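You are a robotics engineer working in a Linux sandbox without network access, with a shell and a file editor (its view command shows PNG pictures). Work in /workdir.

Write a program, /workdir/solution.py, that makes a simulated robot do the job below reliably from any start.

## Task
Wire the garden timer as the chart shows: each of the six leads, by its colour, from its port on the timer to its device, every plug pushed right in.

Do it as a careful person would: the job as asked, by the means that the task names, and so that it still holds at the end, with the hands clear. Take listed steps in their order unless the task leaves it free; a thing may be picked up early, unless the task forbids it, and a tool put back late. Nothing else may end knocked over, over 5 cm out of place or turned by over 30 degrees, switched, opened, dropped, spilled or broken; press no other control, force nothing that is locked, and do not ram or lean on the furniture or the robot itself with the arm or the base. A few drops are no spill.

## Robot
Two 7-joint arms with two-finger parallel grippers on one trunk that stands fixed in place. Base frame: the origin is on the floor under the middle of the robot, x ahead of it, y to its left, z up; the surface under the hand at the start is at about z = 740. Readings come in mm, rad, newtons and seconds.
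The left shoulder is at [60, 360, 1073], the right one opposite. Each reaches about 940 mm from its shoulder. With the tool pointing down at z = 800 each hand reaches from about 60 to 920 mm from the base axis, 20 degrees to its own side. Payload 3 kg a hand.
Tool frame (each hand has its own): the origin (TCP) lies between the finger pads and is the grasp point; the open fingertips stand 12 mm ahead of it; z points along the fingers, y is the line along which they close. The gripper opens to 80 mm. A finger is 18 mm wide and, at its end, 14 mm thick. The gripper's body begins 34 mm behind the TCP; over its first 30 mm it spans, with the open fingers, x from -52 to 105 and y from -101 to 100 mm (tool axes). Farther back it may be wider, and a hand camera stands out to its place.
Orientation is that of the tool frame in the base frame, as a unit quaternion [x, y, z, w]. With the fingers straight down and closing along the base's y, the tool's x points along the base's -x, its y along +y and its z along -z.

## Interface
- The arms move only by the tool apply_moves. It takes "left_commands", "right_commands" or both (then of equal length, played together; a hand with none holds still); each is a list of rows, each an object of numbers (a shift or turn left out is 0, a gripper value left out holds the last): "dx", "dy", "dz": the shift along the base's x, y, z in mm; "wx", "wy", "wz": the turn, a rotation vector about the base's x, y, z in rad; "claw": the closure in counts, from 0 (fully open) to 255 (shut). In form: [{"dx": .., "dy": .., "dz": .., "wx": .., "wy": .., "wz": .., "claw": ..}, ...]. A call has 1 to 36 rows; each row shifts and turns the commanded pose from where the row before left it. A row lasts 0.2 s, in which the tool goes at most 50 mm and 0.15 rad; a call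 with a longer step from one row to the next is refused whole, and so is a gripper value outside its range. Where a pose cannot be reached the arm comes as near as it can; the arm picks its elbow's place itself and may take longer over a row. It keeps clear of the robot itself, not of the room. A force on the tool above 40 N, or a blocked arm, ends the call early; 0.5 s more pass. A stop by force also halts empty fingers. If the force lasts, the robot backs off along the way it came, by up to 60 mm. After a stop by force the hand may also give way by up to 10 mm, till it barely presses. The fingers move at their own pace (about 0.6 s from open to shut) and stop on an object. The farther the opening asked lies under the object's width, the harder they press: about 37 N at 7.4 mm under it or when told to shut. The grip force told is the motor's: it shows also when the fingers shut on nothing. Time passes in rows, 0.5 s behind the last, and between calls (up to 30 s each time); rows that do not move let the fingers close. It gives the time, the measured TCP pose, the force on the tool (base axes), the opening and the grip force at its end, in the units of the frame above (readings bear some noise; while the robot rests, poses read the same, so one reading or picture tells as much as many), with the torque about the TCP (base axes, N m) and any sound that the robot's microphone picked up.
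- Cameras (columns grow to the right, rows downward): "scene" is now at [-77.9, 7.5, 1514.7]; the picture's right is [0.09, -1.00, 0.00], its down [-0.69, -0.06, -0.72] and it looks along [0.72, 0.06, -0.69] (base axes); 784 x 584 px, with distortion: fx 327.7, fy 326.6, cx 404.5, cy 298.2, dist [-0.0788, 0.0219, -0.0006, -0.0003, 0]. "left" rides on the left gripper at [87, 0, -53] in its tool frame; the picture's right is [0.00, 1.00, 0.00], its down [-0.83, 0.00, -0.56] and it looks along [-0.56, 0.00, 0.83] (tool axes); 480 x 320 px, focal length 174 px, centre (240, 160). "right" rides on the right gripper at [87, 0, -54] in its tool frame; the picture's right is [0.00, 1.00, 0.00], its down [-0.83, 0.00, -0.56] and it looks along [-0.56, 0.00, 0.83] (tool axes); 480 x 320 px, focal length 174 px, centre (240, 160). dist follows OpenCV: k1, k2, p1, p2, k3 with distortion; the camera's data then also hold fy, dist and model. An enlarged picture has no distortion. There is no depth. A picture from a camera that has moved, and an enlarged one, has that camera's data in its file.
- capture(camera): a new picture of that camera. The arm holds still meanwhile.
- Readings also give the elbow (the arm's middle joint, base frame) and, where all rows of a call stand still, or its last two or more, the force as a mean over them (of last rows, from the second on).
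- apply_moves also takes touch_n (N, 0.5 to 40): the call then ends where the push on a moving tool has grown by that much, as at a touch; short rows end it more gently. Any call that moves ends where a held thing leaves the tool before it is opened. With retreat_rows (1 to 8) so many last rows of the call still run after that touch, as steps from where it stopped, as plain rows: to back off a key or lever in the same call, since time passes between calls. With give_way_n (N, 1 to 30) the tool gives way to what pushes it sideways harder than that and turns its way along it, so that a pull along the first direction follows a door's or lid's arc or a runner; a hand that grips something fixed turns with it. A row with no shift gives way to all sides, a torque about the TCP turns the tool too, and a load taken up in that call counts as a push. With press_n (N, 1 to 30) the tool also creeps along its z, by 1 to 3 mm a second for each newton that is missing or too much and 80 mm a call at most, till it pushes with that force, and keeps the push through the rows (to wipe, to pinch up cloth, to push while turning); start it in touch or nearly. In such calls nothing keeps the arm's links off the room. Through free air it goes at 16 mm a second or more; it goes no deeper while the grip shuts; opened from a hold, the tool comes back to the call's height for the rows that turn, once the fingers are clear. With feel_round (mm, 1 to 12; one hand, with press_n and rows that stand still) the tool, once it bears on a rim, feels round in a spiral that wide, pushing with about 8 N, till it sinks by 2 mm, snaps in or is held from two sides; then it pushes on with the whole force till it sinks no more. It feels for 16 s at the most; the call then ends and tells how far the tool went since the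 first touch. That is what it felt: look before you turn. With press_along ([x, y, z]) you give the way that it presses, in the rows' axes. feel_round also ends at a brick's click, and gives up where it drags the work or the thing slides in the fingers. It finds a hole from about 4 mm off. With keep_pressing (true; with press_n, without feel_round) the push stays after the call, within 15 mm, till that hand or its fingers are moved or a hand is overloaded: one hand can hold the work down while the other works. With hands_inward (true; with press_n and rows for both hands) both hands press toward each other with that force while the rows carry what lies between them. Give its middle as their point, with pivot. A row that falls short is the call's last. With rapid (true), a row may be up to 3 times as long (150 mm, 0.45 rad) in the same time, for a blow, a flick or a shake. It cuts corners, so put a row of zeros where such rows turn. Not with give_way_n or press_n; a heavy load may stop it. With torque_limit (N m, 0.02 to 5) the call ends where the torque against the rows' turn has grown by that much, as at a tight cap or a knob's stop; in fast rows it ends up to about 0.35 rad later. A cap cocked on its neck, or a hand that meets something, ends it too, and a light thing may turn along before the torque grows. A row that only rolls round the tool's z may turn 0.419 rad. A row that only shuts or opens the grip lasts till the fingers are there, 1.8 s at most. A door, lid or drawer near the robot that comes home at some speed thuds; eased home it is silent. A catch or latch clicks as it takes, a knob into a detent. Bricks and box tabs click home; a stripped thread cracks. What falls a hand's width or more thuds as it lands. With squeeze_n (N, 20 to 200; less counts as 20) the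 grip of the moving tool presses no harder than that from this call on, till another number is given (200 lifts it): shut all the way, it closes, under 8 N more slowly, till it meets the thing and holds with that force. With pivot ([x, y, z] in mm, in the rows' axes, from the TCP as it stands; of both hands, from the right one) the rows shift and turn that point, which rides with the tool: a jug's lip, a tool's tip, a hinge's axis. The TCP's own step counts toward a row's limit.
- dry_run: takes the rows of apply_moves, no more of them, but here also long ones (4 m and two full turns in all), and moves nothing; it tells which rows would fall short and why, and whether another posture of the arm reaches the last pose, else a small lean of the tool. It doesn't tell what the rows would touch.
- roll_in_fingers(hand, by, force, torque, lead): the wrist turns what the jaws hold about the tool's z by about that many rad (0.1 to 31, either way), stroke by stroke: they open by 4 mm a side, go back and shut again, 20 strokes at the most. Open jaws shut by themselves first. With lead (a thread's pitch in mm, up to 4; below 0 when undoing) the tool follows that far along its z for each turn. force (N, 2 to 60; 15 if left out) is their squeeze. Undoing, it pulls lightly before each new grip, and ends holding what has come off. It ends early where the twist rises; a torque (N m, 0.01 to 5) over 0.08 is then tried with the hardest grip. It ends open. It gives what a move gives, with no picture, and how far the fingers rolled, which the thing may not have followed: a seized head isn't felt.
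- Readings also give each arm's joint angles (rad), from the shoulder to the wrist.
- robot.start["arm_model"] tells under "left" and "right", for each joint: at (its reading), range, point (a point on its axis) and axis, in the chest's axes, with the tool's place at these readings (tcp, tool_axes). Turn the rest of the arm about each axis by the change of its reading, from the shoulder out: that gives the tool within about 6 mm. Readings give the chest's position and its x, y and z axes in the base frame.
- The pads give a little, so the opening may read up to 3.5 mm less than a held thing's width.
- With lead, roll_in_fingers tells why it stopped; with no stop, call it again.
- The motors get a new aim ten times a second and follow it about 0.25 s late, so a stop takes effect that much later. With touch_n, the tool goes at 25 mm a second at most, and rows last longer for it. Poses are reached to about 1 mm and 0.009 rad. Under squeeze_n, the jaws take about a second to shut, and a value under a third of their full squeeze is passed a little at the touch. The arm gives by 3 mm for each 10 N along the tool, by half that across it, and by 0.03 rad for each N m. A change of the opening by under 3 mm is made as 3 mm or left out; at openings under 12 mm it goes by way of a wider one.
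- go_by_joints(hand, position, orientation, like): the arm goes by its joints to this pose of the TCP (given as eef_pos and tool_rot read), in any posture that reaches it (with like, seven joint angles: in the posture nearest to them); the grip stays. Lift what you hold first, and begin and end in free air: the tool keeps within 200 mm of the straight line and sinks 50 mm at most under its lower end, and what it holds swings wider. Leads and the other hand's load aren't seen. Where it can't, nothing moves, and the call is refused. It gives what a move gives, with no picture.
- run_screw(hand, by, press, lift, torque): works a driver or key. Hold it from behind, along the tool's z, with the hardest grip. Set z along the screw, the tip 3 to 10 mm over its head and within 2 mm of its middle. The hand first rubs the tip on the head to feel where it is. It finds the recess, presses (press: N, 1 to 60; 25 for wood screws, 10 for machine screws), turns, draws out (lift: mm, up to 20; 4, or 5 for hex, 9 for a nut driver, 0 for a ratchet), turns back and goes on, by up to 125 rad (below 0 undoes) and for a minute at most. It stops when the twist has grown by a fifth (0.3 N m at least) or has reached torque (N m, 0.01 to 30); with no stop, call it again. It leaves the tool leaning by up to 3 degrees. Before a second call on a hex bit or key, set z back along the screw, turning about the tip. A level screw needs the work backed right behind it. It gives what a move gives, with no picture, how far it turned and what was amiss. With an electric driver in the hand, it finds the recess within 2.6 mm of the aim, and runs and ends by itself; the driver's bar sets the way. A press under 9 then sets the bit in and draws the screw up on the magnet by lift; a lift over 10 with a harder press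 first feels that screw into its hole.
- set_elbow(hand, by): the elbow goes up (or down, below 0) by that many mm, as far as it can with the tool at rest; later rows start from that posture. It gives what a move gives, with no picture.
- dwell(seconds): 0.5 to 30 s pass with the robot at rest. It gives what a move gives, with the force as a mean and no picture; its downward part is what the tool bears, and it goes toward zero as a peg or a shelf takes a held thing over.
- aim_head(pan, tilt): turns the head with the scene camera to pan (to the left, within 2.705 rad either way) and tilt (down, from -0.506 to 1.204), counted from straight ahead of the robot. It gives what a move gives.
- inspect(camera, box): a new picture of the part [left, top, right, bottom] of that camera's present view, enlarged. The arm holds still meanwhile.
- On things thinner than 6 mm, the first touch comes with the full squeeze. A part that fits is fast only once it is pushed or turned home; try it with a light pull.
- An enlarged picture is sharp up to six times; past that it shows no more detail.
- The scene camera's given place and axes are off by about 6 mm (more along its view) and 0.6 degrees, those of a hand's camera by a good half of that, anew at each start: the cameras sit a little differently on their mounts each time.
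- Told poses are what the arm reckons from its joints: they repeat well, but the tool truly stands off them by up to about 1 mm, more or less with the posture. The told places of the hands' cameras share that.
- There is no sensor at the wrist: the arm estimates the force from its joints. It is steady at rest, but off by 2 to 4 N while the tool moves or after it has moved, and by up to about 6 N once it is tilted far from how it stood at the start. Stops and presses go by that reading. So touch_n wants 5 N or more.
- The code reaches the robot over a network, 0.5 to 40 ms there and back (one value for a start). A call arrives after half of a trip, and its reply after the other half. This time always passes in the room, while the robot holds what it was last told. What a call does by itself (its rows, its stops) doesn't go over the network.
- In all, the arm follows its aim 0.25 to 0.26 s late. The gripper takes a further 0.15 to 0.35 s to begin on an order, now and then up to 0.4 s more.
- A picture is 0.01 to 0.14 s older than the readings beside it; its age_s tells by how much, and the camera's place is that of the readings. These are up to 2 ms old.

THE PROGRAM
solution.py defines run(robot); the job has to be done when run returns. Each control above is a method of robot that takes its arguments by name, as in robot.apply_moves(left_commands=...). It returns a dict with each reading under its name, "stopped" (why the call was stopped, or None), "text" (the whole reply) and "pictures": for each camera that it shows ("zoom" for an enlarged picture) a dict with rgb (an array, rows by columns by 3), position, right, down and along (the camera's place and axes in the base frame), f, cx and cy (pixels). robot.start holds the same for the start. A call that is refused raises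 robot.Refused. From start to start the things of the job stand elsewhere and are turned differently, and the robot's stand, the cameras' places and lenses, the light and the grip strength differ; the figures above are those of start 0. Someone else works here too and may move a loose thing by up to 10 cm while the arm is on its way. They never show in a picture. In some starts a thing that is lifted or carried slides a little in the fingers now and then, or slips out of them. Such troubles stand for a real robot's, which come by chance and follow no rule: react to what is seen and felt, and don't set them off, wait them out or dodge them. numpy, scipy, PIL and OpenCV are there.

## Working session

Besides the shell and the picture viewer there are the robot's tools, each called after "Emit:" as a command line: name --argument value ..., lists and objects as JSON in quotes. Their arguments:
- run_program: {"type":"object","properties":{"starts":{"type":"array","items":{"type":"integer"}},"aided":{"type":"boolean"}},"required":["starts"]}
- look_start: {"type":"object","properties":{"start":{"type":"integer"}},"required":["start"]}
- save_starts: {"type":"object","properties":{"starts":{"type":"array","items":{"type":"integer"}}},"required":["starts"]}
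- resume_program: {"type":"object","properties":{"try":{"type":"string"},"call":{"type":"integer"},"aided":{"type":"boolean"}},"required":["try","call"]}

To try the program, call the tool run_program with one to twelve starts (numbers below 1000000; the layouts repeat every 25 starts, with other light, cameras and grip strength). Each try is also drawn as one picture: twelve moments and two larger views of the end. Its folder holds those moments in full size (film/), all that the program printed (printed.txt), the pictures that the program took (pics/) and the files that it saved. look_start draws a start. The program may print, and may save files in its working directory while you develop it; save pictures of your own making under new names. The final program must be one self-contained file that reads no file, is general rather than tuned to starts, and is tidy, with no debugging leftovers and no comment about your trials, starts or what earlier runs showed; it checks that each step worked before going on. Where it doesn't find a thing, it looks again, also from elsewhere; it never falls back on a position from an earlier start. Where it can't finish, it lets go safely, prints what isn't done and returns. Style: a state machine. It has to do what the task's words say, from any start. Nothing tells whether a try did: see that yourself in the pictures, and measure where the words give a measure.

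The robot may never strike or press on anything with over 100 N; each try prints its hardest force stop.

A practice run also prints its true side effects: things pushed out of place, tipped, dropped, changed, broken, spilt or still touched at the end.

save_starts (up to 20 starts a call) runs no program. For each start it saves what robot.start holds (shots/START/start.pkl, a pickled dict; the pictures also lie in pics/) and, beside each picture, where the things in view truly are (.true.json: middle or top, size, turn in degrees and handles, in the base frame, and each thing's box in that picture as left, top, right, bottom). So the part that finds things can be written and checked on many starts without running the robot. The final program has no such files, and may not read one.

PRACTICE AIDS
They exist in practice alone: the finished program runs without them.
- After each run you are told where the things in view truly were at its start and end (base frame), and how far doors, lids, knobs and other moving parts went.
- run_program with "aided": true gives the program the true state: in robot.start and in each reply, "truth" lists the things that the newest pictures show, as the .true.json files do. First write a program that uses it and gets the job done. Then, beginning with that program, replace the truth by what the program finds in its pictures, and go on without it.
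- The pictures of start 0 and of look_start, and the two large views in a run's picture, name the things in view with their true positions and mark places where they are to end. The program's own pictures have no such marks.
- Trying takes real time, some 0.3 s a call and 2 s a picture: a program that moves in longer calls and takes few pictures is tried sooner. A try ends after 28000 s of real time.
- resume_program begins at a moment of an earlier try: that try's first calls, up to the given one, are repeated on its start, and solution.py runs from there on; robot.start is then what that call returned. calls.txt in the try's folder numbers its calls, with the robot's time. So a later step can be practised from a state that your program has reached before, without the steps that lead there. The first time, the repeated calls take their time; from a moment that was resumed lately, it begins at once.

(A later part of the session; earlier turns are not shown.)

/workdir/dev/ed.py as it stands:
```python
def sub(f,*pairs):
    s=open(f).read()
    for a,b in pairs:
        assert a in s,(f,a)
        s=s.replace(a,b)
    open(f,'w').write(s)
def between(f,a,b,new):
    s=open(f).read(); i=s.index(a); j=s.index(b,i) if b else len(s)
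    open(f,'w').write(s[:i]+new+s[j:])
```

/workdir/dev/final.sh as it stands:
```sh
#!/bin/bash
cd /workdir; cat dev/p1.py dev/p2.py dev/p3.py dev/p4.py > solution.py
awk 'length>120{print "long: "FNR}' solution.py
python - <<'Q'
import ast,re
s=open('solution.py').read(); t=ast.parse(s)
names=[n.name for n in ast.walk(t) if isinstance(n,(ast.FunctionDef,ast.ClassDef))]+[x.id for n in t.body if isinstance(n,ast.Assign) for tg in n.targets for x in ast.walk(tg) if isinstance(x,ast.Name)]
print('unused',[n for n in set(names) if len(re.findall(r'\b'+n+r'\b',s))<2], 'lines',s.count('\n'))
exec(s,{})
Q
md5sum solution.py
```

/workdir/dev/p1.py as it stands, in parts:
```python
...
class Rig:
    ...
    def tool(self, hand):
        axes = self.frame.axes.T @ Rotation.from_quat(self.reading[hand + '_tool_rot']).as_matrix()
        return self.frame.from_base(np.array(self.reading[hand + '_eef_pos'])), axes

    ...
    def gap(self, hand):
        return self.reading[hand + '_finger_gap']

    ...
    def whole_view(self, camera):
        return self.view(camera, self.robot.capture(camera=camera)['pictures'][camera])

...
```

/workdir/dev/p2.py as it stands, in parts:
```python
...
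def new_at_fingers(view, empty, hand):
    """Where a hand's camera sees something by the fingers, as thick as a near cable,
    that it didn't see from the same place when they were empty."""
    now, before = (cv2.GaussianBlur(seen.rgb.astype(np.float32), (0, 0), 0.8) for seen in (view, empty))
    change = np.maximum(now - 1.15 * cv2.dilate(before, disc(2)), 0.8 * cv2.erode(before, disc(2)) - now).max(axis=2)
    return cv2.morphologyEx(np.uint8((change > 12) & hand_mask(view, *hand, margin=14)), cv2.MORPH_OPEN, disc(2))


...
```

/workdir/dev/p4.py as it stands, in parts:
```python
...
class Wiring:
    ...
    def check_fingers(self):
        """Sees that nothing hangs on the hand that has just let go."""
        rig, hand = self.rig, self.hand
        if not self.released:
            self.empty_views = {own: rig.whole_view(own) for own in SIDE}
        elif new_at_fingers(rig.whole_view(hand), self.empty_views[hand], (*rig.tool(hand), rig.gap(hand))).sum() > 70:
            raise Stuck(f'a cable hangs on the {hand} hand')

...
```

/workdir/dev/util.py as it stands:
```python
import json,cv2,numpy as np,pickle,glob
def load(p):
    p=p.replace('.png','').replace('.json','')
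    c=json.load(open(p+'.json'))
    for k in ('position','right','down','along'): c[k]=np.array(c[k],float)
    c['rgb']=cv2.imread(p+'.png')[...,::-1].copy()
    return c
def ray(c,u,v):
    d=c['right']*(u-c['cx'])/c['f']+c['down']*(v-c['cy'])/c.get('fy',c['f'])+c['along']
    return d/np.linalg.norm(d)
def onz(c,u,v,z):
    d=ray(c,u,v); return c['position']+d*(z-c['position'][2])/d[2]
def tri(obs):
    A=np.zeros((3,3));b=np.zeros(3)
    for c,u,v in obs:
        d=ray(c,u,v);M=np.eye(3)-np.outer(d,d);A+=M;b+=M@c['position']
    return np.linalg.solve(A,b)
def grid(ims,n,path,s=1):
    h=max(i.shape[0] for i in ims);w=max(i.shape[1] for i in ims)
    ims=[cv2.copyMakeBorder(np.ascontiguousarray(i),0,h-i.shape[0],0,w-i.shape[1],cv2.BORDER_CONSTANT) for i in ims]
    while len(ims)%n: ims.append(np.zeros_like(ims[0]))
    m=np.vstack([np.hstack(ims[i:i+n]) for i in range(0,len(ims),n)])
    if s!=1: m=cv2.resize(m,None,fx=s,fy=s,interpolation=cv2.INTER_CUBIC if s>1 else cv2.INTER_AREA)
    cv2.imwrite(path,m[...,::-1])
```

View /workdir/dev/v/a.png

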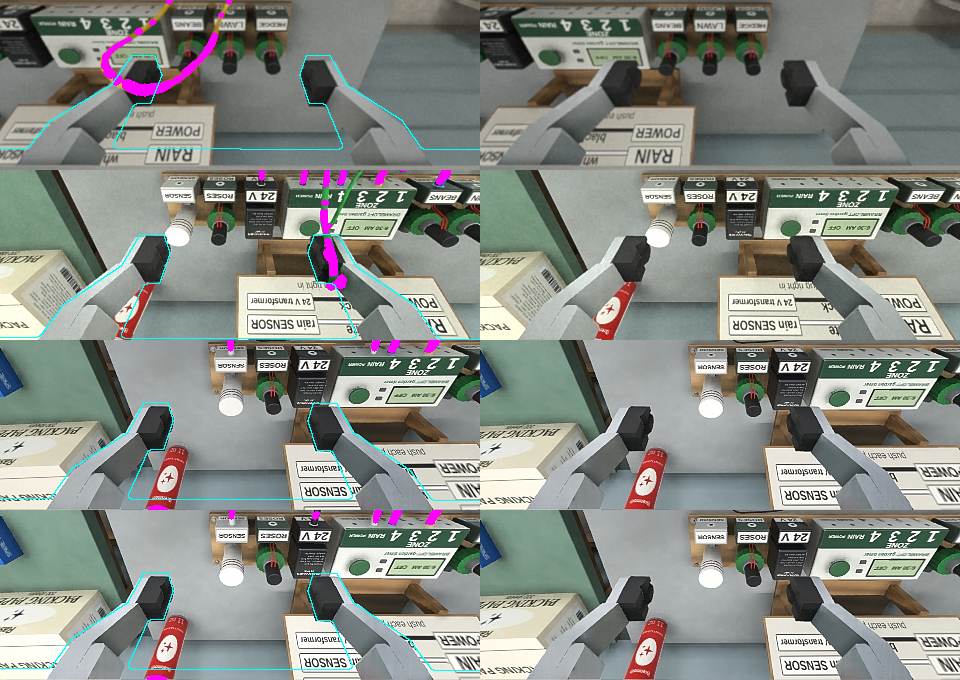

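```bash
cd /workdir/dev && python - <<'E'
from ed import *
sub('p2.py',("""(0, 0), 0.8) for seen in (view, empty))
""","""(0, 0), 0.8) + 4 for seen in (view, empty))
    before *= np.median(now / before, axis=(0, 1))
"""))
sub('p4.py',("""        elif new_at_fingers(rig.whole_view(hand), self.empty_views[hand], (*rig.tool(hand), rig.gap(hand))).sum() > 70:""",
"""        elif new_at_fingers(rig.whole_view(hand), self.empty_views[hand], (*rig.tool(hand), rig.gap(hand))).sum() > 200:"""))
E
./final.sh; ./brief.sh 049_start46 049_start47 049_start48 049_start42 049_start41 049_start40 | cut -c1-210
```

```text
unused ['to_base'] lines 1710
b40fe0975df59cde53c31130235a2dc6  solution.py
== 049_start46

#36 R1 in 0  blue->None right 2.7/2.7 BEND [-164,-350,12,12,0,0] ~2.6B lay_out
#67 R2 in 0  yellow->None left 2.1/2.1 BEND [-251,293,12,-8,0,0] ~2.5B lay_out
#96 R3 in 0  yellow->HEDGE left 2.1/0.9 direct [-94,487,14,-28,16,0] ~0.7d P(-1.0,22)0.98/-0.4 H(3.0,33)
#140 R4 in 1 yel325:-2.3 yellow->ZONE 2 left 0.7/0.7 direct [-133,520,14,53,16,0] ~0.8d P(-2.4,24)0.99/0.3 H(5.3,31)
#189 R5 in 2 yel54:-2.2 red->None left 1.7/1.7 BEND [-150,350,12,31,0,0] ~1.7B lay_out
#221 R6 in 2  blue->ZONE 4 right 3.6/0.8 direct [-137,-526,14,-18,16,0] ~0.8d P(-1.6,22)0.97/-0.9 H(4.3,30)
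#271 R7 in 3 blu-18:-2.7 blue->BEANS right 0.7/0.7 direct [-104,-378,14,-80,16,0] ~0.7d P(-1.8,23)0.98/-0.7 H(3.3,33)
#322 R8 in 4 blu169:-2.2 black->None right 3.3/3.3 BEND [-155,-319,12,37,0,0] ~3.5B lay_out
#354 R9 in 4  black->24 V right 20.6/9.0 direct-SHALLOW [-96,-503,16,38,0,0] ~1.0d P(-2.1,23)0.40/0.1 H(2.3,32)
#402 R10 in 5 bla-169:-2.6 black->POWER right 12.2/6.2 CABLE [-124,-431,17,-83,0,0] ~8.0C lay_out !lay_out:the black lead was held up
#434 R11 in 5  black->POWER right 0.8/0.8 direct [-90,-326,14,-29,16,0] ~0.8d P(-1.4,25)0.41/-3.8 H(2.8,32)
#484 R12 in 6 blu-18:-1.9 bla-90:-2.6 green->None right 2.4/2.4 BEND [-145,-251,12,-72,0,0] ~2.5B lay_out
#519 R13 in 6  red->ZONE 3 left 2.5/0.8 direct [-89,459,14,30,16,0] ~0.8d P(-1.4,24)0.98/-1.9 H(4.3,33)
#570 R14 in 7 red18:-2.4 red->ROSES left 3.4/3.4 RELAY [-136,400,14,81,16,0] ~3.2R lay_down
#604 R15 in 7  red->ROSES right 0.9/0.9 direct [-186,315,14,74,16,0] ~0.9d P(-1.4,23)0.97/-0.6 H(4.4,33)
#658 R16 in 8 red-247:-2.2 white->RAIN left 21.4/11.1 RELAY-SHALLOW [-89,121,17,-89,0,12] ~9.5R lay_down !lay_down:the fingers stand 0.0 mm apart on the white lead
#692 R17 in 8 blu169:-1.5 white->None left 2.1/2.1 BEND [-118,329,12,0,0,0] ~2.1B lay_out
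#726 R18 in 8  white->RAIN left 5.1/3.3 RELAY [-128,467,14,1,16,0] ~3.2R lay_down
#760 R19 in 8  white->RAIN right 2.5/0.9 direct [-158,301,14,-10,16,0] ~0.9d P(-2.8,22)0.59/2.7 H(2.9,32)
#813 R20 in 9 whi-54:0.64/-2.3 white->SENSOR right 1.0/1.0 direct [-148,314,14,82,16,0] ~0.9d P(-1.4,23)0.73/3.7 H(5.1,31)
#866 R21 in 10 whi-325:0.86/-3.7 green->ZONE 1 right 7.4/5.4 direct-SHALLOW [-104,-481,16,49,0,0] ~1.2d P(3.8,21)0.98/9.4 P(-1.2,23)0.99/8.4 lay_down
#924 R22 in 10  green->None right 12.3/2.3 BEND [-170,-52,12,-50,0,0] ~2.3B lay_out
#961 R23 in 10  green->ZONE 1 right 6.2/3.2 direct-SHALLOW [-73,-505,16,-2,0,0] ~0.9d P(-3.3,22)0.98/0.1 H(-0.2,33)
#1017 R24 in 11 yel325:-1.5 gre90:-2.0 green->LAWN right 3.2/3.2 RELAY [-134,-294,14,-94,16,0] ~3.2R lay_down
#1054 R25 in 11  green->LAWN left 8.9/8.9 direct [-118,-16,15,-63,8,7] !approach:the fingers have no room at the green lead
#1079 R26 in 11 yel54:-1.5 bla-90:-1.9 whi-325:0.89/-2.9 green->LAWN left 14.6/9.1 direct [-118,-17,15,-62,8,7] !approach:the fingers have no room at the green lead
#1103 R27 in 11  green->LAWN right 17.8/9.3 CABLE [-166,-2,56,-48,0,0] ~7.4C !take:the fingers stand 0.0 mm apart on the green lead
#1131 R28 in 11  green->LAWN left 18.4/8.4 CABLE [-156,-28,56,-120,0,0] ~11.5C haul_in
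#1162 R29 in 11 red18:-1.6 green->LAWN left 10.2/7.2 direct [-128,53,14,-87,-1,7] ~5.4d P(-0.4,24)0.99/-1.8 H(2.9,32)
#1217 R30 in 12 gre247:-3.1 
== 049_start47

#36 R1 in 0  blue->None right 2.0/2.0 BEND [-177,-286,12,157,0,0] ~2.0B lay_out
#68 R2 in 0  white->None left 3.0/3.0 BEND [-181,293,12,-160,0,0] ~2.8B lay_out
#97 R3 in 0  white->RAIN left 2.6/0.8 direct [-90,463,14,30,16,0] ~0.8d P(-0.2,22)0.68/-1.5 H(3.0,32)
#145 R4 in 1 whi-54:0.65/-3.3 white->SENSOR left 3.3/3.3 RELAY [-145,342,14,83,16,0] ~3.3R lay_down
#178 R5 in 1  white->SENSOR right 0.9/0.9 direct [-116,106,15,14,6,0] ~0.9d P(-1.4,22)0.15/1.9 H(5.5,31)
#226 R6 in 2 whi-54:0.78/-2.1 whi-325:-1.4 yellow->None left 1.7/1.7 BEND [-195,354,12,2,0,0] ~1.8B lay_out
#257 R7 in 2 whi-54:0.71/-3.3 yellow->HEDGE left 2.0/0.8 direct [-91,465,14,31,16,0] ~0.8d P(-1.7,23)0.95/-0.4 H(4.7,32)
#301 R8 in 3 yel325:-2.0 yellow->ZONE 2 left 1.5/1.5 direct [-130,534,14,10,16,0] ~0.7d P(-1.1,24)0.96/-0.5 H(2.4,31)
#353 R9 in 4 yel54:-2.3 whi-325:-2.1 red->ROSES left 27.8/17.2 RELAY [-72,97,16,-93,0,12] ~7.7R lay_down !lay_down:the fingers stand 0.0 mm apart on the red lead
#383 R10 in 4 whi-54:-2.2 red->None left 3.4/3.4 BEND [-46,361,14,-21,16,0] ~3.2B lay_out
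#416 R11 in 4 whi-54:-3.1 red->ZONE 3 left 2.7/0.9 direct [-97,482,14,1,16,0] ~0.8d P(-0.2,25)0.98/4.4 H(3.8,30)
#465 R12 in 5 red18:-1.8 whi-54:-2.4 red->ROSES left 3.2/3.2 RELAY [-129,382,14,79,16,0] ~3.2R lay_down
#500 R13 in 5  red->ROSES right 0.8/0.8 direct [-174,76,14,52,16,0] ~0.8d P(-1.1,23)0.99/1.5 H(3.1,34)
#551 R14 in 6 red-247:-1.9 blue->ZONE 4 right 2.5/0.8 direct [-78,-466,14,-21,16,0] ~0.8d P(-1.6,24)0.99/-0.5 H(3.9,30)
#601 R15 in 7 blu-18:-2.4 blue->BEANS right 3.6/3.6 RELAY [-140,-406,14,-80,16,0] ~3.6R lay_down
#637 R16 in 7  blue->BEANS left 0.8/0.8 direct [-147,51,14,8,11,0] ~0.8d P(-1.0,21)0.93/-3.7 H(3.6,32)
#685 R17 in 8 blu169:0.64/-2.7 black->24 V right 14.1/4.0 direct [-65,-107,16,100,0,-12] ~2.6d lay_down
#717 R18 in 8 whi-54:0.84/-3.2 black->None right 11.9/6.9 BEND [-56,-182,38,157,0,0] ~5.9B lay_out
#751 R19 in 8 blu169:0.55/-3.0 whi-54:0.74/-2.3 black->POWER right 7.9/6.2 direct [-96,-502,14,-28,16,0] ~5.7d !take:the fingers met something beside the black lead
#777 R20 in 8  black->POWER right 9.2/3.2 CABLE [-211,-481,12,20,0,0] ~3.3C lay_out
#808 R21 in 8  black->POWER right 3.6/1.5 direct [-134,-449,14,-3,16,0] ~1.3d lay_down
#840 R22 in 8  black->POWER right 3.5/1.4 direct [-109,-411,14,-1,16,0] ~0.7d P(-1.6,24)0.18/7.4 H(3.1,33)
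#888 R23 in 9 bla-90:-1.9 black->24 V right 0.8/0.8 direct [-90,-457,14,-73,16,0] ~0.8d P(-2.2,23)0.08/3.0 H(5.0,31)
#940 R24 in 10 bla-169:-2.1 green->None right 1.6/1.6 BEND [-165,-393,12,161,0,0] ~1.6B lay_out
#974 R25 in 10  green->ZONE 1 right 2.7/0.8 direct [-85,-462,14,-33,16,0] ~0.8d P(-1.7,26)0.98/-1.1 H(5.4,32)
#1026 R26 in 11 gre90:-3.1 green->LAWN right 3.2/3.2 RELAY [-135,-319,14,-78,16,0] ~3.2R lay_down
#1063 R27 in 11  green->LAWN left 1.6/1.6 direct [-162,-32,14,-42,16,0] ~0.8d P(-1.7,26)0.97/-2.6 H(3.9,30)
#1115 HANG119 !!! a  !survey:a cable hangs on the left hand slip_free
#1122 R29 in 12 gre247:-1.9 white->RAIN right 0.0/0.0 RELAY [-46,-54,52,0,16,0] reach_tail H(4.4,32)
#1148 R30 in 12  
== 049_start48

#36 R1 in 0  blue->None right 4.0/4.0 BEND [-250,-194,12,62,0,0] ~4.0B lay_out
#67 R2 in 0  yellow->None left 2.3/2.3 BEND [-235,362,12,-166,0,0] ~2.1B lay_out
#96 R3 in 0  yellow->HEDGE left 3.6/2.3 direct-SHALLOW [-52,476,16,1,0,0] ~0.8d P(2.5,22)0.98/1.6 H(0.6,33)
#141 R4 in 1 yel325:-1.7 yellow->ZONE 2 left 0.7/0.7 direct [-106,490,14,42,16,0] ~0.7d P(-1.3,22)0.96/-1.7 H(5.2,30)
#189 R5 in 2 yel54:-1.7 red->None left 26.2/21.2 BEND [-77,324,13,27,8,0] ~17.0B !take:the fingers stand 0.0 mm apart on the red lead
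#214 R6 in 2 yel325:-0.5 red->None left 24.3/13.8 BEND [-73,326,13,21,8,0] ~8.6B !take:the fingers stand 0.0 mm apart on the red lead
#239 R7 in 2  red->None left 28.0/12.0 BEND [-75,327,13,15,8,0] ~8.8B !take:the fingers stand 0.0 mm apart on the red lead
#264 R8 in 2  white->None left 1.8/1.8 BEND [-176,375,12,18,0,0] ~2.0B lay_out
#295 R9 in 2  blue->ZONE 4 right 2.4/0.7 direct [-122,-450,14,59,16,0] ~0.7d P(-1.2,24)0.97/-2.5 H(4.6,34)
#343 R10 in 3 blu-18:-1.9 blue->BEANS right 4.2/4.2 RELAY [-152,-435,14,70,16,0] ~4.2R lay_down
#377 R11 in 3  blue->BEANS left 0.9/0.9 direct [-173,-183,14,-67,16,0] ~0.9d P(-0.9,25)0.35/10.0 H(4.8,35)
#427 R12 in 4 blu169:0.8/-1.7 black->None right 2.5/2.5 BEND [-59,-263,12,-0,0,0] ~2.3B lay_out
#459 R13 in 4  black->24 V right 2.3/0.8 direct [-71,-452,14,-51,16,0] ~0.8d P(-1.7,25)0.15/4.5 H(5.0,33)
#506 R14 in 5 bla-169:-2.5 black->POWER right 0.7/0.7 direct [-125,-509,14,-79,16,0] ~0.7d P(-1.4,23)0.41/2.3 H(4.8,31)
#557 R15 in 6 bla-90:-2.0 green->None right 1.6/1.6 BEND [-196,-403,12,150,0,0] ~1.5B lay_out
#590 R16 in 6  white->RAIN left 2.6/0.8 direct [-90,459,14,31,16,0] ~0.8d P(-1.2,23)0.88/1.2 H(4.3,32)
#642 R17 in 7 blu-18:-1.0 whi-54:-1.6 white->SENSOR left 3.3/3.3 RELAY [-139,344,13,86,8,0] ~3.3R lay_down
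#678 R18 in 7 whi-54:-2.5 white->SENSOR right 0.8/0.8 direct [-158,8,14,-1,13,0] ~0.8d P(-1.0,24)0.02/2.2 H(4.9,32)
#729 R19 in 8 whi-325:-2.3 green->ZONE 1 right 2.7/0.8 direct [-82,-458,14,-32,16,0] ~0.8d P(-1.5,23)0.98/-1.4 H(5.0,32)
#780 R20 in 9 gre90:-2.0 green->LAWN right 3.3/3.3 RELAY [-145,-319,14,-81,16,0] ~3.3R lay_down
#817 R21 in 9  green->LAWN left 0.8/0.8 direct [-157,0,14,0,16,0] ~0.8d P(-1.7,24)0.98/-0.7 H(4.3,30)
#869 R22 in 10 gre247:-2.2 red->None left 34.3/12.8 BEND [-66,332,13,-13,8,0] ~13.5B lay_out
#904 R23 in 10  red->ZONE 3 left 3.6/1.8 direct [-101,478,14,14,16,0] ~0.8d P(1.2,21)0.99/2.8 H(0.2,34)
#957 R24 in 11 red18:-1.8 whi-54:-1.4 red->ROSES left 3.3/3.3 RELAY [-124,392,13,71,8,0] ~3.3R lay_down
#993 R25 in 11 whi-54:-2.5 red->ROSES right 1.0/1.0 direct [-165,78,14,45,16,0] ~0.8d P(-1.4,23)0.97/-0.7 H(4.4,33)
#1045 R26 in 12 whi-54:-1.6 red-247:-1.7 
== 049_start42

#36 R1 in 0  white->None left 1.8/1.8 BEND [-178,242,12,-181,0,0] ~1.9B lay_out
#66 R2 in 0  blue->None right 1.9/1.9 BEND [-214,-403,12,159,0,0] ~1.9B lay_out
#95 R3 in 0  white->RAIN left 7.1/5.3 RELAY-SHALLOW [-87,474,16,-12,0,0] ~0.8d P(-2.1,25)0.86/-1.6 H(0.3,31)
#147 R4 in 1 whi-54:0.89/-4.1 white->SENSOR left 3.2/3.2 RELAY [-153,332,14,86,16,0] ~3.2R lay_down
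#178 R5 in 1  white->SENSOR right 0.9/0.9 direct [-140,179,14,3,16,0] ~0.9d P(-1.9,23)0.76/2.4 H(-0.2,32)
#229 R6 in 2 whi-325:-2.0 yellow->None left 1.8/1.8 BEND [-221,323,12,9,0,0] ~1.7B lay_out
#260 R7 in 2  yellow->HEDGE left 2.0/0.8 direct [-82,455,14,32,16,0] ~0.8d P(-1.3,22)0.98/-0.6 H(0.2,33)
#311 R8 in 3 yel325:-1.5 yellow->ZONE 2 left 2.1/2.1 direct-SHALLOW [-100,529,16,0,0,0] ~0.8d P(-1.2,26)0.98/0.1 H(0.1,30)
#365 R9 in 4 yel54:-1.9 whi-54:0.87/-2.8 red->None left 14.1/9.1 BEND [-96,326,12,-151,0,0] ~6.1B lay_out
#397 R10 in 4 whi-54:0.88/-1.8 blue->ZONE 4 right 2.5/0.8 direct [-85,-466,14,-21,16,0] ~0.8d P(-1.0,26)0.97/-0.3 H(0.0,30)
#447 HANG77 !!! a  !survey:a cable hangs on the right hand slip_free
#455 R12 in 5 blu-18:-1.2 blue->BEANS right 3.2/3.2 RELAY [-137,-416,14,-77,16,0] ~3.2R lay_down
#491 R13 in 5  blue->BEANS left 0.8/0.8 direct [-148,51,14,7,16,0] ~0.8d P(-1.4,24)0.97/0.5 H(0.0,33)
#543 R14 in 6 blu169:-1.6 whi-54:0.79/-3.4 black->24 V right 13.2/2.0 direct [-117,-47,15,115,8,-7] ~1.4d P(-1.6,22)0.13/8.5 H(-0.8,31)
#594 R15 in 7 whi-54:0.84/-2.4 bla-169:-2.4 black->POWER right 20.6/12.1 CABLE [-111,-215,12,-84,0,0] ~11.6C haul_in !haul_in:the fingers stand 0.0 mm apart on the black lead
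#624 HANG87 !!! a  !survey:a cable hangs on the right hand slip_free
#631 R17 in 7 whi-54:0.73/-3.3 black->POWER right 13.3/5.8 CABLE [-79,-213,32,67,0,0] ~5.9C lay_out
#663 R18 in 7 bla-169:-1.6 black->POWER right 0.8/0.8 direct [-102,-77,14,7,16,0] ~0.8d P(-2.1,23)0.29/1.4 H(0.0,34)
#715 R19 in 8 blu-18:-2.0 bla-90:-2.4 green->None right 1.8/1.8 BEND [-145,-320,12,174,0,0] ~1.8B lay_out
#749 R20 in 8 whi-54:0.83/-2.5 green->ZONE 1 right 2.7/0.8 direct [-85,-460,14,-32,16,0] ~0.8d P(-1.3,22)0.99/-1.4 H(0.0,33)
#804 R21 in 9 gre90:-2.4 green->LAWN right 3.3/3.3 RELAY [-135,-324,13,-86,8,0] ~3.6R lay_down
#840 HANG889 !!! a  !survey:a cable hangs on the right hand slip_free
#847 R23 in 9  green->LAWN left 0.9/0.9 direct [-131,-107,14,-9,16,0] ~0.9d P(-1.2,23)0.98/1.1 H(-0.1,31)
#902 R24 in 10 gre247:-2.0 red->ZONE 3 left 2.5/0.8 direct [-83,461,14,32,16,0] ~0.8d P(-1.0,22)0.97/-2.4 H(-0.6,32)
#959 R25 in 11 red18:-2.0 red->ROSES left 3.2/3.2 RELAY [-123,394,14,73,16,0] ~3.2R lay_down
#996 R26 in 11  red->ROSES right 0.8/0.8 direct [-133,-46,14,-12,16,0] ~0.8d P(-2.0,21)0.95/-1.8 H(-0.2,31)
#1050 R27 in 12 red-247:-2.3 white->RAIN right 0.0/0.0 RELAY [-46,-54,52,0,16,0] reach_tail H(-0.0,31)
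#1078 R28 in 12 whi-54:0.89/-3.3 
== 049_start41

#36 R1 in 0  green->None right 1.5/1.5 BEND [-235,-239,12,123,0,0] ~1.5B lay_out
#66 R2 in 0  yellow->None left 2.9/2.9 BEND [-251,281,12,-82,0,0] ~2.9B lay_out
#95 R3 in 0  yellow->HEDGE left 2.1/0.9 direct [-92,456,14,-56,16,0] ~0.8d P(-2.1,23)0.98/-1.0 H(-0.5,32)
#142 R4 in 1 yel325:-1.2 yellow->ZONE 2 left 0.7/0.7 direct [-143,473,14,59,16,0] ~0.7d P(-1.3,24)0.99/-0.9 H(1.9,31)
#190 R5 in 2 yel54:-1.1 red->None left 1.7/1.7 BEND [-106,351,12,16,0,0] ~1.8B lay_out
#221 R6 in 2  green->ZONE 1 right 2.8/0.9 direct [-62,-470,14,-6,16,0] ~0.8d P(-1.7,23)0.96/-1.2 H(0.2,32)
#272 R7 in 3 gre90:-1.9 green->LAWN right 7.8/7.8 RELAY-SHALLOW [-94,-357,17,-86,0,12] ~5.5R !take:the fingers stand 0.0 mm apart on the green lead
#298 R8 in 3  green->LAWN right 8.3/6.8 RELAY [-91,-341,16,-92,0,12] ~6.5R !take:the fingers stand 0.0 mm apart on the green lead
#324 R9 in 3  green->LAWN right 9.1/3.1 CABLE [-105,-237,12,-62,0,0] ~3.1C lay_out
#354 R10 in 3  green->LAWN left 3.8/0.8 direct [-180,-80,14,-84,16,0] ~0.8d P(-2.0,25)0.99/-0.8 H(-0.6,31)
#408 R11 in 4 gre247:-2.0 blue->None right 1.6/1.6 BEND [-125,-363,12,14,0,0] ~1.5B lay_out
#439 R12 in 4  blue->ZONE 4 right 2.5/0.8 direct [-91,-459,14,-29,16,0] ~0.8d P(-2.2,22)0.96/-1.8 H(-0.2,31)
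#489 R13 in 5 blu-18:-1.1 blue->BEANS right 3.2/3.2 RELAY [-125,-388,14,-77,16,0] ~3.2R lay_down
#523 R14 in 5 gre90:-1.1 blue->BEANS left 0.8/0.8 direct [-161,-95,14,0,16,0] ~0.8d P(-1.0,24)0.96/-3.4 H(0.9,30)
#574 R15 in 6 blu169:-1.9 black->None right 2.8/2.8 BEND [-39,-320,14,0,16,0] ~2.6B lay_out
#607 R16 in 6  black->24 V right 2.3/0.8 direct [-92,-463,14,-36,16,0] ~0.8d P(-1.3,22)0.13/4.1 H(-0.8,32)
#659 R17 in 7 bla-169:-2.5 black->POWER right 0.7/0.7 direct [-115,-504,14,-63,16,0] ~0.7d P(-2.2,24)0.15/3.5 H(-0.2,30)
#714 R18 in 8 bla-90:-2.4 red->ZONE 3 left 2.5/0.8 direct [-91,460,14,32,16,0] ~0.8d P(-1.4,23)0.99/-0.8 H(-0.5,31)
#770 R19 in 9 red18:0.68/-0.8 red->ROSES left 3.2/3.2 RELAY [-143,378,14,75,16,0] ~3.2R lay_down
#806 R20 in 9  red->ROSES right 0.8/0.8 direct [-179,75,14,50,16,0] ~0.8d P(-1.8,22)0.97/-0.2 H(-0.4,32)
#859 R21 in 10 red-247:-2.6 white->None left 1.7/1.7 BEND [-200,340,12,-154,0,0] ~1.9B lay_out
#893 R22 in 10  white->RAIN left 2.6/0.8 direct [-88,462,14,28,16,0] ~0.8d P(-3.2,23)0.90/-1.5 H(-0.6,31)
#950 R23 in 11 whi-54:-1.5 white->SENSOR left 3.3/3.3 RELAY [-139,344,13,74,8,0] ~3.3R lay_down
#987 R24 in 11  white->SENSOR right 0.8/0.8 direct [-158,9,14,-2,12,0] ~0.8d P(-1.7,22)0.74/5.6 H(-0.4,32)
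#1043 R25 in 12 whi-325:-3.1 
== 049_start40

#36 R1 in 0  yellow->None left 1.8/1.8 BEND [-232,298,12,10,0,0] ~1.7B lay_out
#66 R2 in 0  blue->None right 1.9/1.9 BEND [-217,-354,12,163,0,0] ~2.0B lay_out
#95 R3 in 0  yellow->HEDGE left 2.0/0.8 direct [-87,454,14,34,16,0] ~0.8d P(-0.3,25)0.97/-0.9 H(4.5,36)
#139 R4 in 1 yel325:-1.8 yellow->ZONE 2 left 4.5/4.5 direct-SHALLOW [-107,528,16,0,0,0] ~0.8d P(-1.7,23)0.99/-0.0 H(5.1,32)
#189 R5 in 2 yel54:-2.5 red->None left 11.2/6.2 BEND [-89,245,51,-94,0,0] !approach:the fingers have no room at the red lead
#210 R6 in 2  red->None left 16.7/6.2 BEND [-89,245,51,-93,0,0] !approach:the fingers have no room at the red lead
#231 R7 in 2  red->ZONE 3 left 20.3/10.1 RELAY [-36,124,19,-82,8,18] ~8.7R lay_down
#261 R8 in 2  white->None left 1.9/1.9 BEND [-149,378,12,-144,0,0] ~1.9B lay_out
#291 R9 in 2  blue->ZONE 4 right 2.5/0.8 direct [-88,-461,14,-28,16,0] ~0.8d P(-0.5,22)0.98/1.0 H(3.2,32)
#338 R10 in 3 blu-18:-3.2 blue->BEANS right 3.2/3.2 RELAY [-138,-393,14,-80,16,0] ~3.2R lay_down
#372 R11 in 3  blue->BEANS left 1.9/1.9 direct [-189,-149,14,-49,16,0] ~0.8d P(-1.6,23)0.97/-1.4 H(4.3,31)
#421 R12 in 4 blu169:-2.8 black->None right 2.2/2.2 BEND [-67,-298,12,-4,0,0] ~2.3B lay_out
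#453 R13 in 4  black->24 V right 2.2/0.8 direct [-80,-452,14,-43,16,0] ~0.8d P(-1.2,25)0.26/-0.6 H(4.4,31)
#500 R14 in 5 bla-169:-3.2 black->POWER right 0.7/0.7 direct [-121,-506,14,-70,16,0] ~0.7d P(-1.0,22)0.25/4.2 H(2.7,35)
#552 R15 in 6 bla-90:-3.5 green->None right 1.8/1.8 BEND [-140,-365,12,160,0,0] ~1.9B lay_out
#585 R16 in 6  white->RAIN left 4.9/3.0 direct-SHALLOW [-60,458,16,3,0,0] ~0.8d P(-3.6,21)0.94/-0.8 H(3.4,33)
#638 R17 in 7 whi-54:-3.9 bla-90:-2.7 white->SENSOR left 3.7/3.7 RELAY [-131,342,16,73,15,-7] ~3.7R lay_down
#674 R18 in 7 whi-54:-3.1 white->SENSOR right 1.2/1.2 direct [-162,9,14,43,16,0] ~0.8d P(-2.1,22)0.70/-0.2 H(4.0,31)
#725 HANG2394 !!! a  !survey:a cable hangs on the right hand slip_free
#732 R20 in 8 blu-18:-2.5 whi-325:-3.2 green->ZONE 1 right 5.2/3.3 RELAY [-83,-461,14,-29,16,0] ~3.3R lay_down
#766 R21 in 8  green->ZONE 1 left 3.1/1.5 direct [-176,-277,15,23,8,-7] ~1.5d P(-2.0,24)1.00/-0.3 H(4.5,33)
#818 R22 in 9 gre90:-2.2 green->LAWN left 1.1/1.1 direct [-159,-299,14,-82,22,0] ~1.1d P(-0.9,21)0.91/0.4 H(2.5,32)
#869 R23 in 10 gre247:-2.6 red->None left 12.6/4.6 BEND [-110,174,12,-68,0,0] ~5.8B !take:the fingers stand 0.0 mm apart on the red lead
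#897 R24 in 10  red->None left 13.0/3.5 BEND [-130,264,12,-31,0,0] ~3.1B lay_out
#932 R25 in 10  red->ZONE 3 left 6.2/4.4 direct-SHALLOW [-75,484,16,-9,0,0] ~0.8d P(-2.2,21)0.99/-0.0 H(4.2,34)
#982 R26 in 11 red18:-2.4 red->ROSES left 4.4/4.4 RELAY [-115,338,14,64,22,0] ~3.2R lay_down
#1019 R27 in 11  red->ROSES right 0.8/0.8 direct [-157,64,14,7,16,0] ~0.8d P(-1.6,25)0.98/-1.0 H(4.9,32)
#1070 R28 in 12 red-247:-3.3 
```

```bash
cd /workdir/dev && grep -E " (take|approach) " ../runs/049_start48/log.txt | sed -n 9,14p | cut -c1-220; python - <<'E'
from util import *
R='/workdir/runs/'
a=[cv2.imread(R+f)[...,::-1] for f in('049_start48/top05.jpg','049_start40/top05.jpg','049_start47/top09.jpg')]
a=np.hstack([x[:,40:627] for x in a])[:,:1760]
b=[cv2.imread(R+f)[...,::-1] for f in('049_start48/near05.jpg','049_start48/near07.jpg')]
cv2.imwrite('v/a.png',np.vstack([a]+b)[...,::-1])
E
```

```text
#202 t389 6s approach red->None left cost 43.1/17.0 BEND [-69.1, 329.3, 13.1, 21.0, 8.0, 0.0] 
#208 t398 23s take [-68.8, 329.1, 18.6, 20.9, 8.2, -0.2] gap 0.0 F [0.6, -0.6, 2.9]  !!! the fingers stand 0.0 mm apart on the red lead
#227 t425 6s approach red->None left cost 38.4/8.6 BEND [-77.8, 323.4, 13.1, 33.6, 8.0, 0.0] 
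#233 t434 16s take [-77.3, 323.8, 17.7, 33.4, 7.9, 0.0] gap 0.0 F [0.7, 0.3, 3.4]  !!! the fingers stand 0.0 mm apart on the red lead
#252 t462 6s approach red->None left cost 47.8/8.8 BEND [-75.3, 326.6, 13.1, 15.7, 8.0, 0.0] 
#258 t471 14s take [-74.8, 327.6, 17.2, 15.7, 8.2, -0.4] gap 0.0 F [-0.8, -0.4, 3.7]  !!! the fingers stand 0.0 mm apart on the red lead
```

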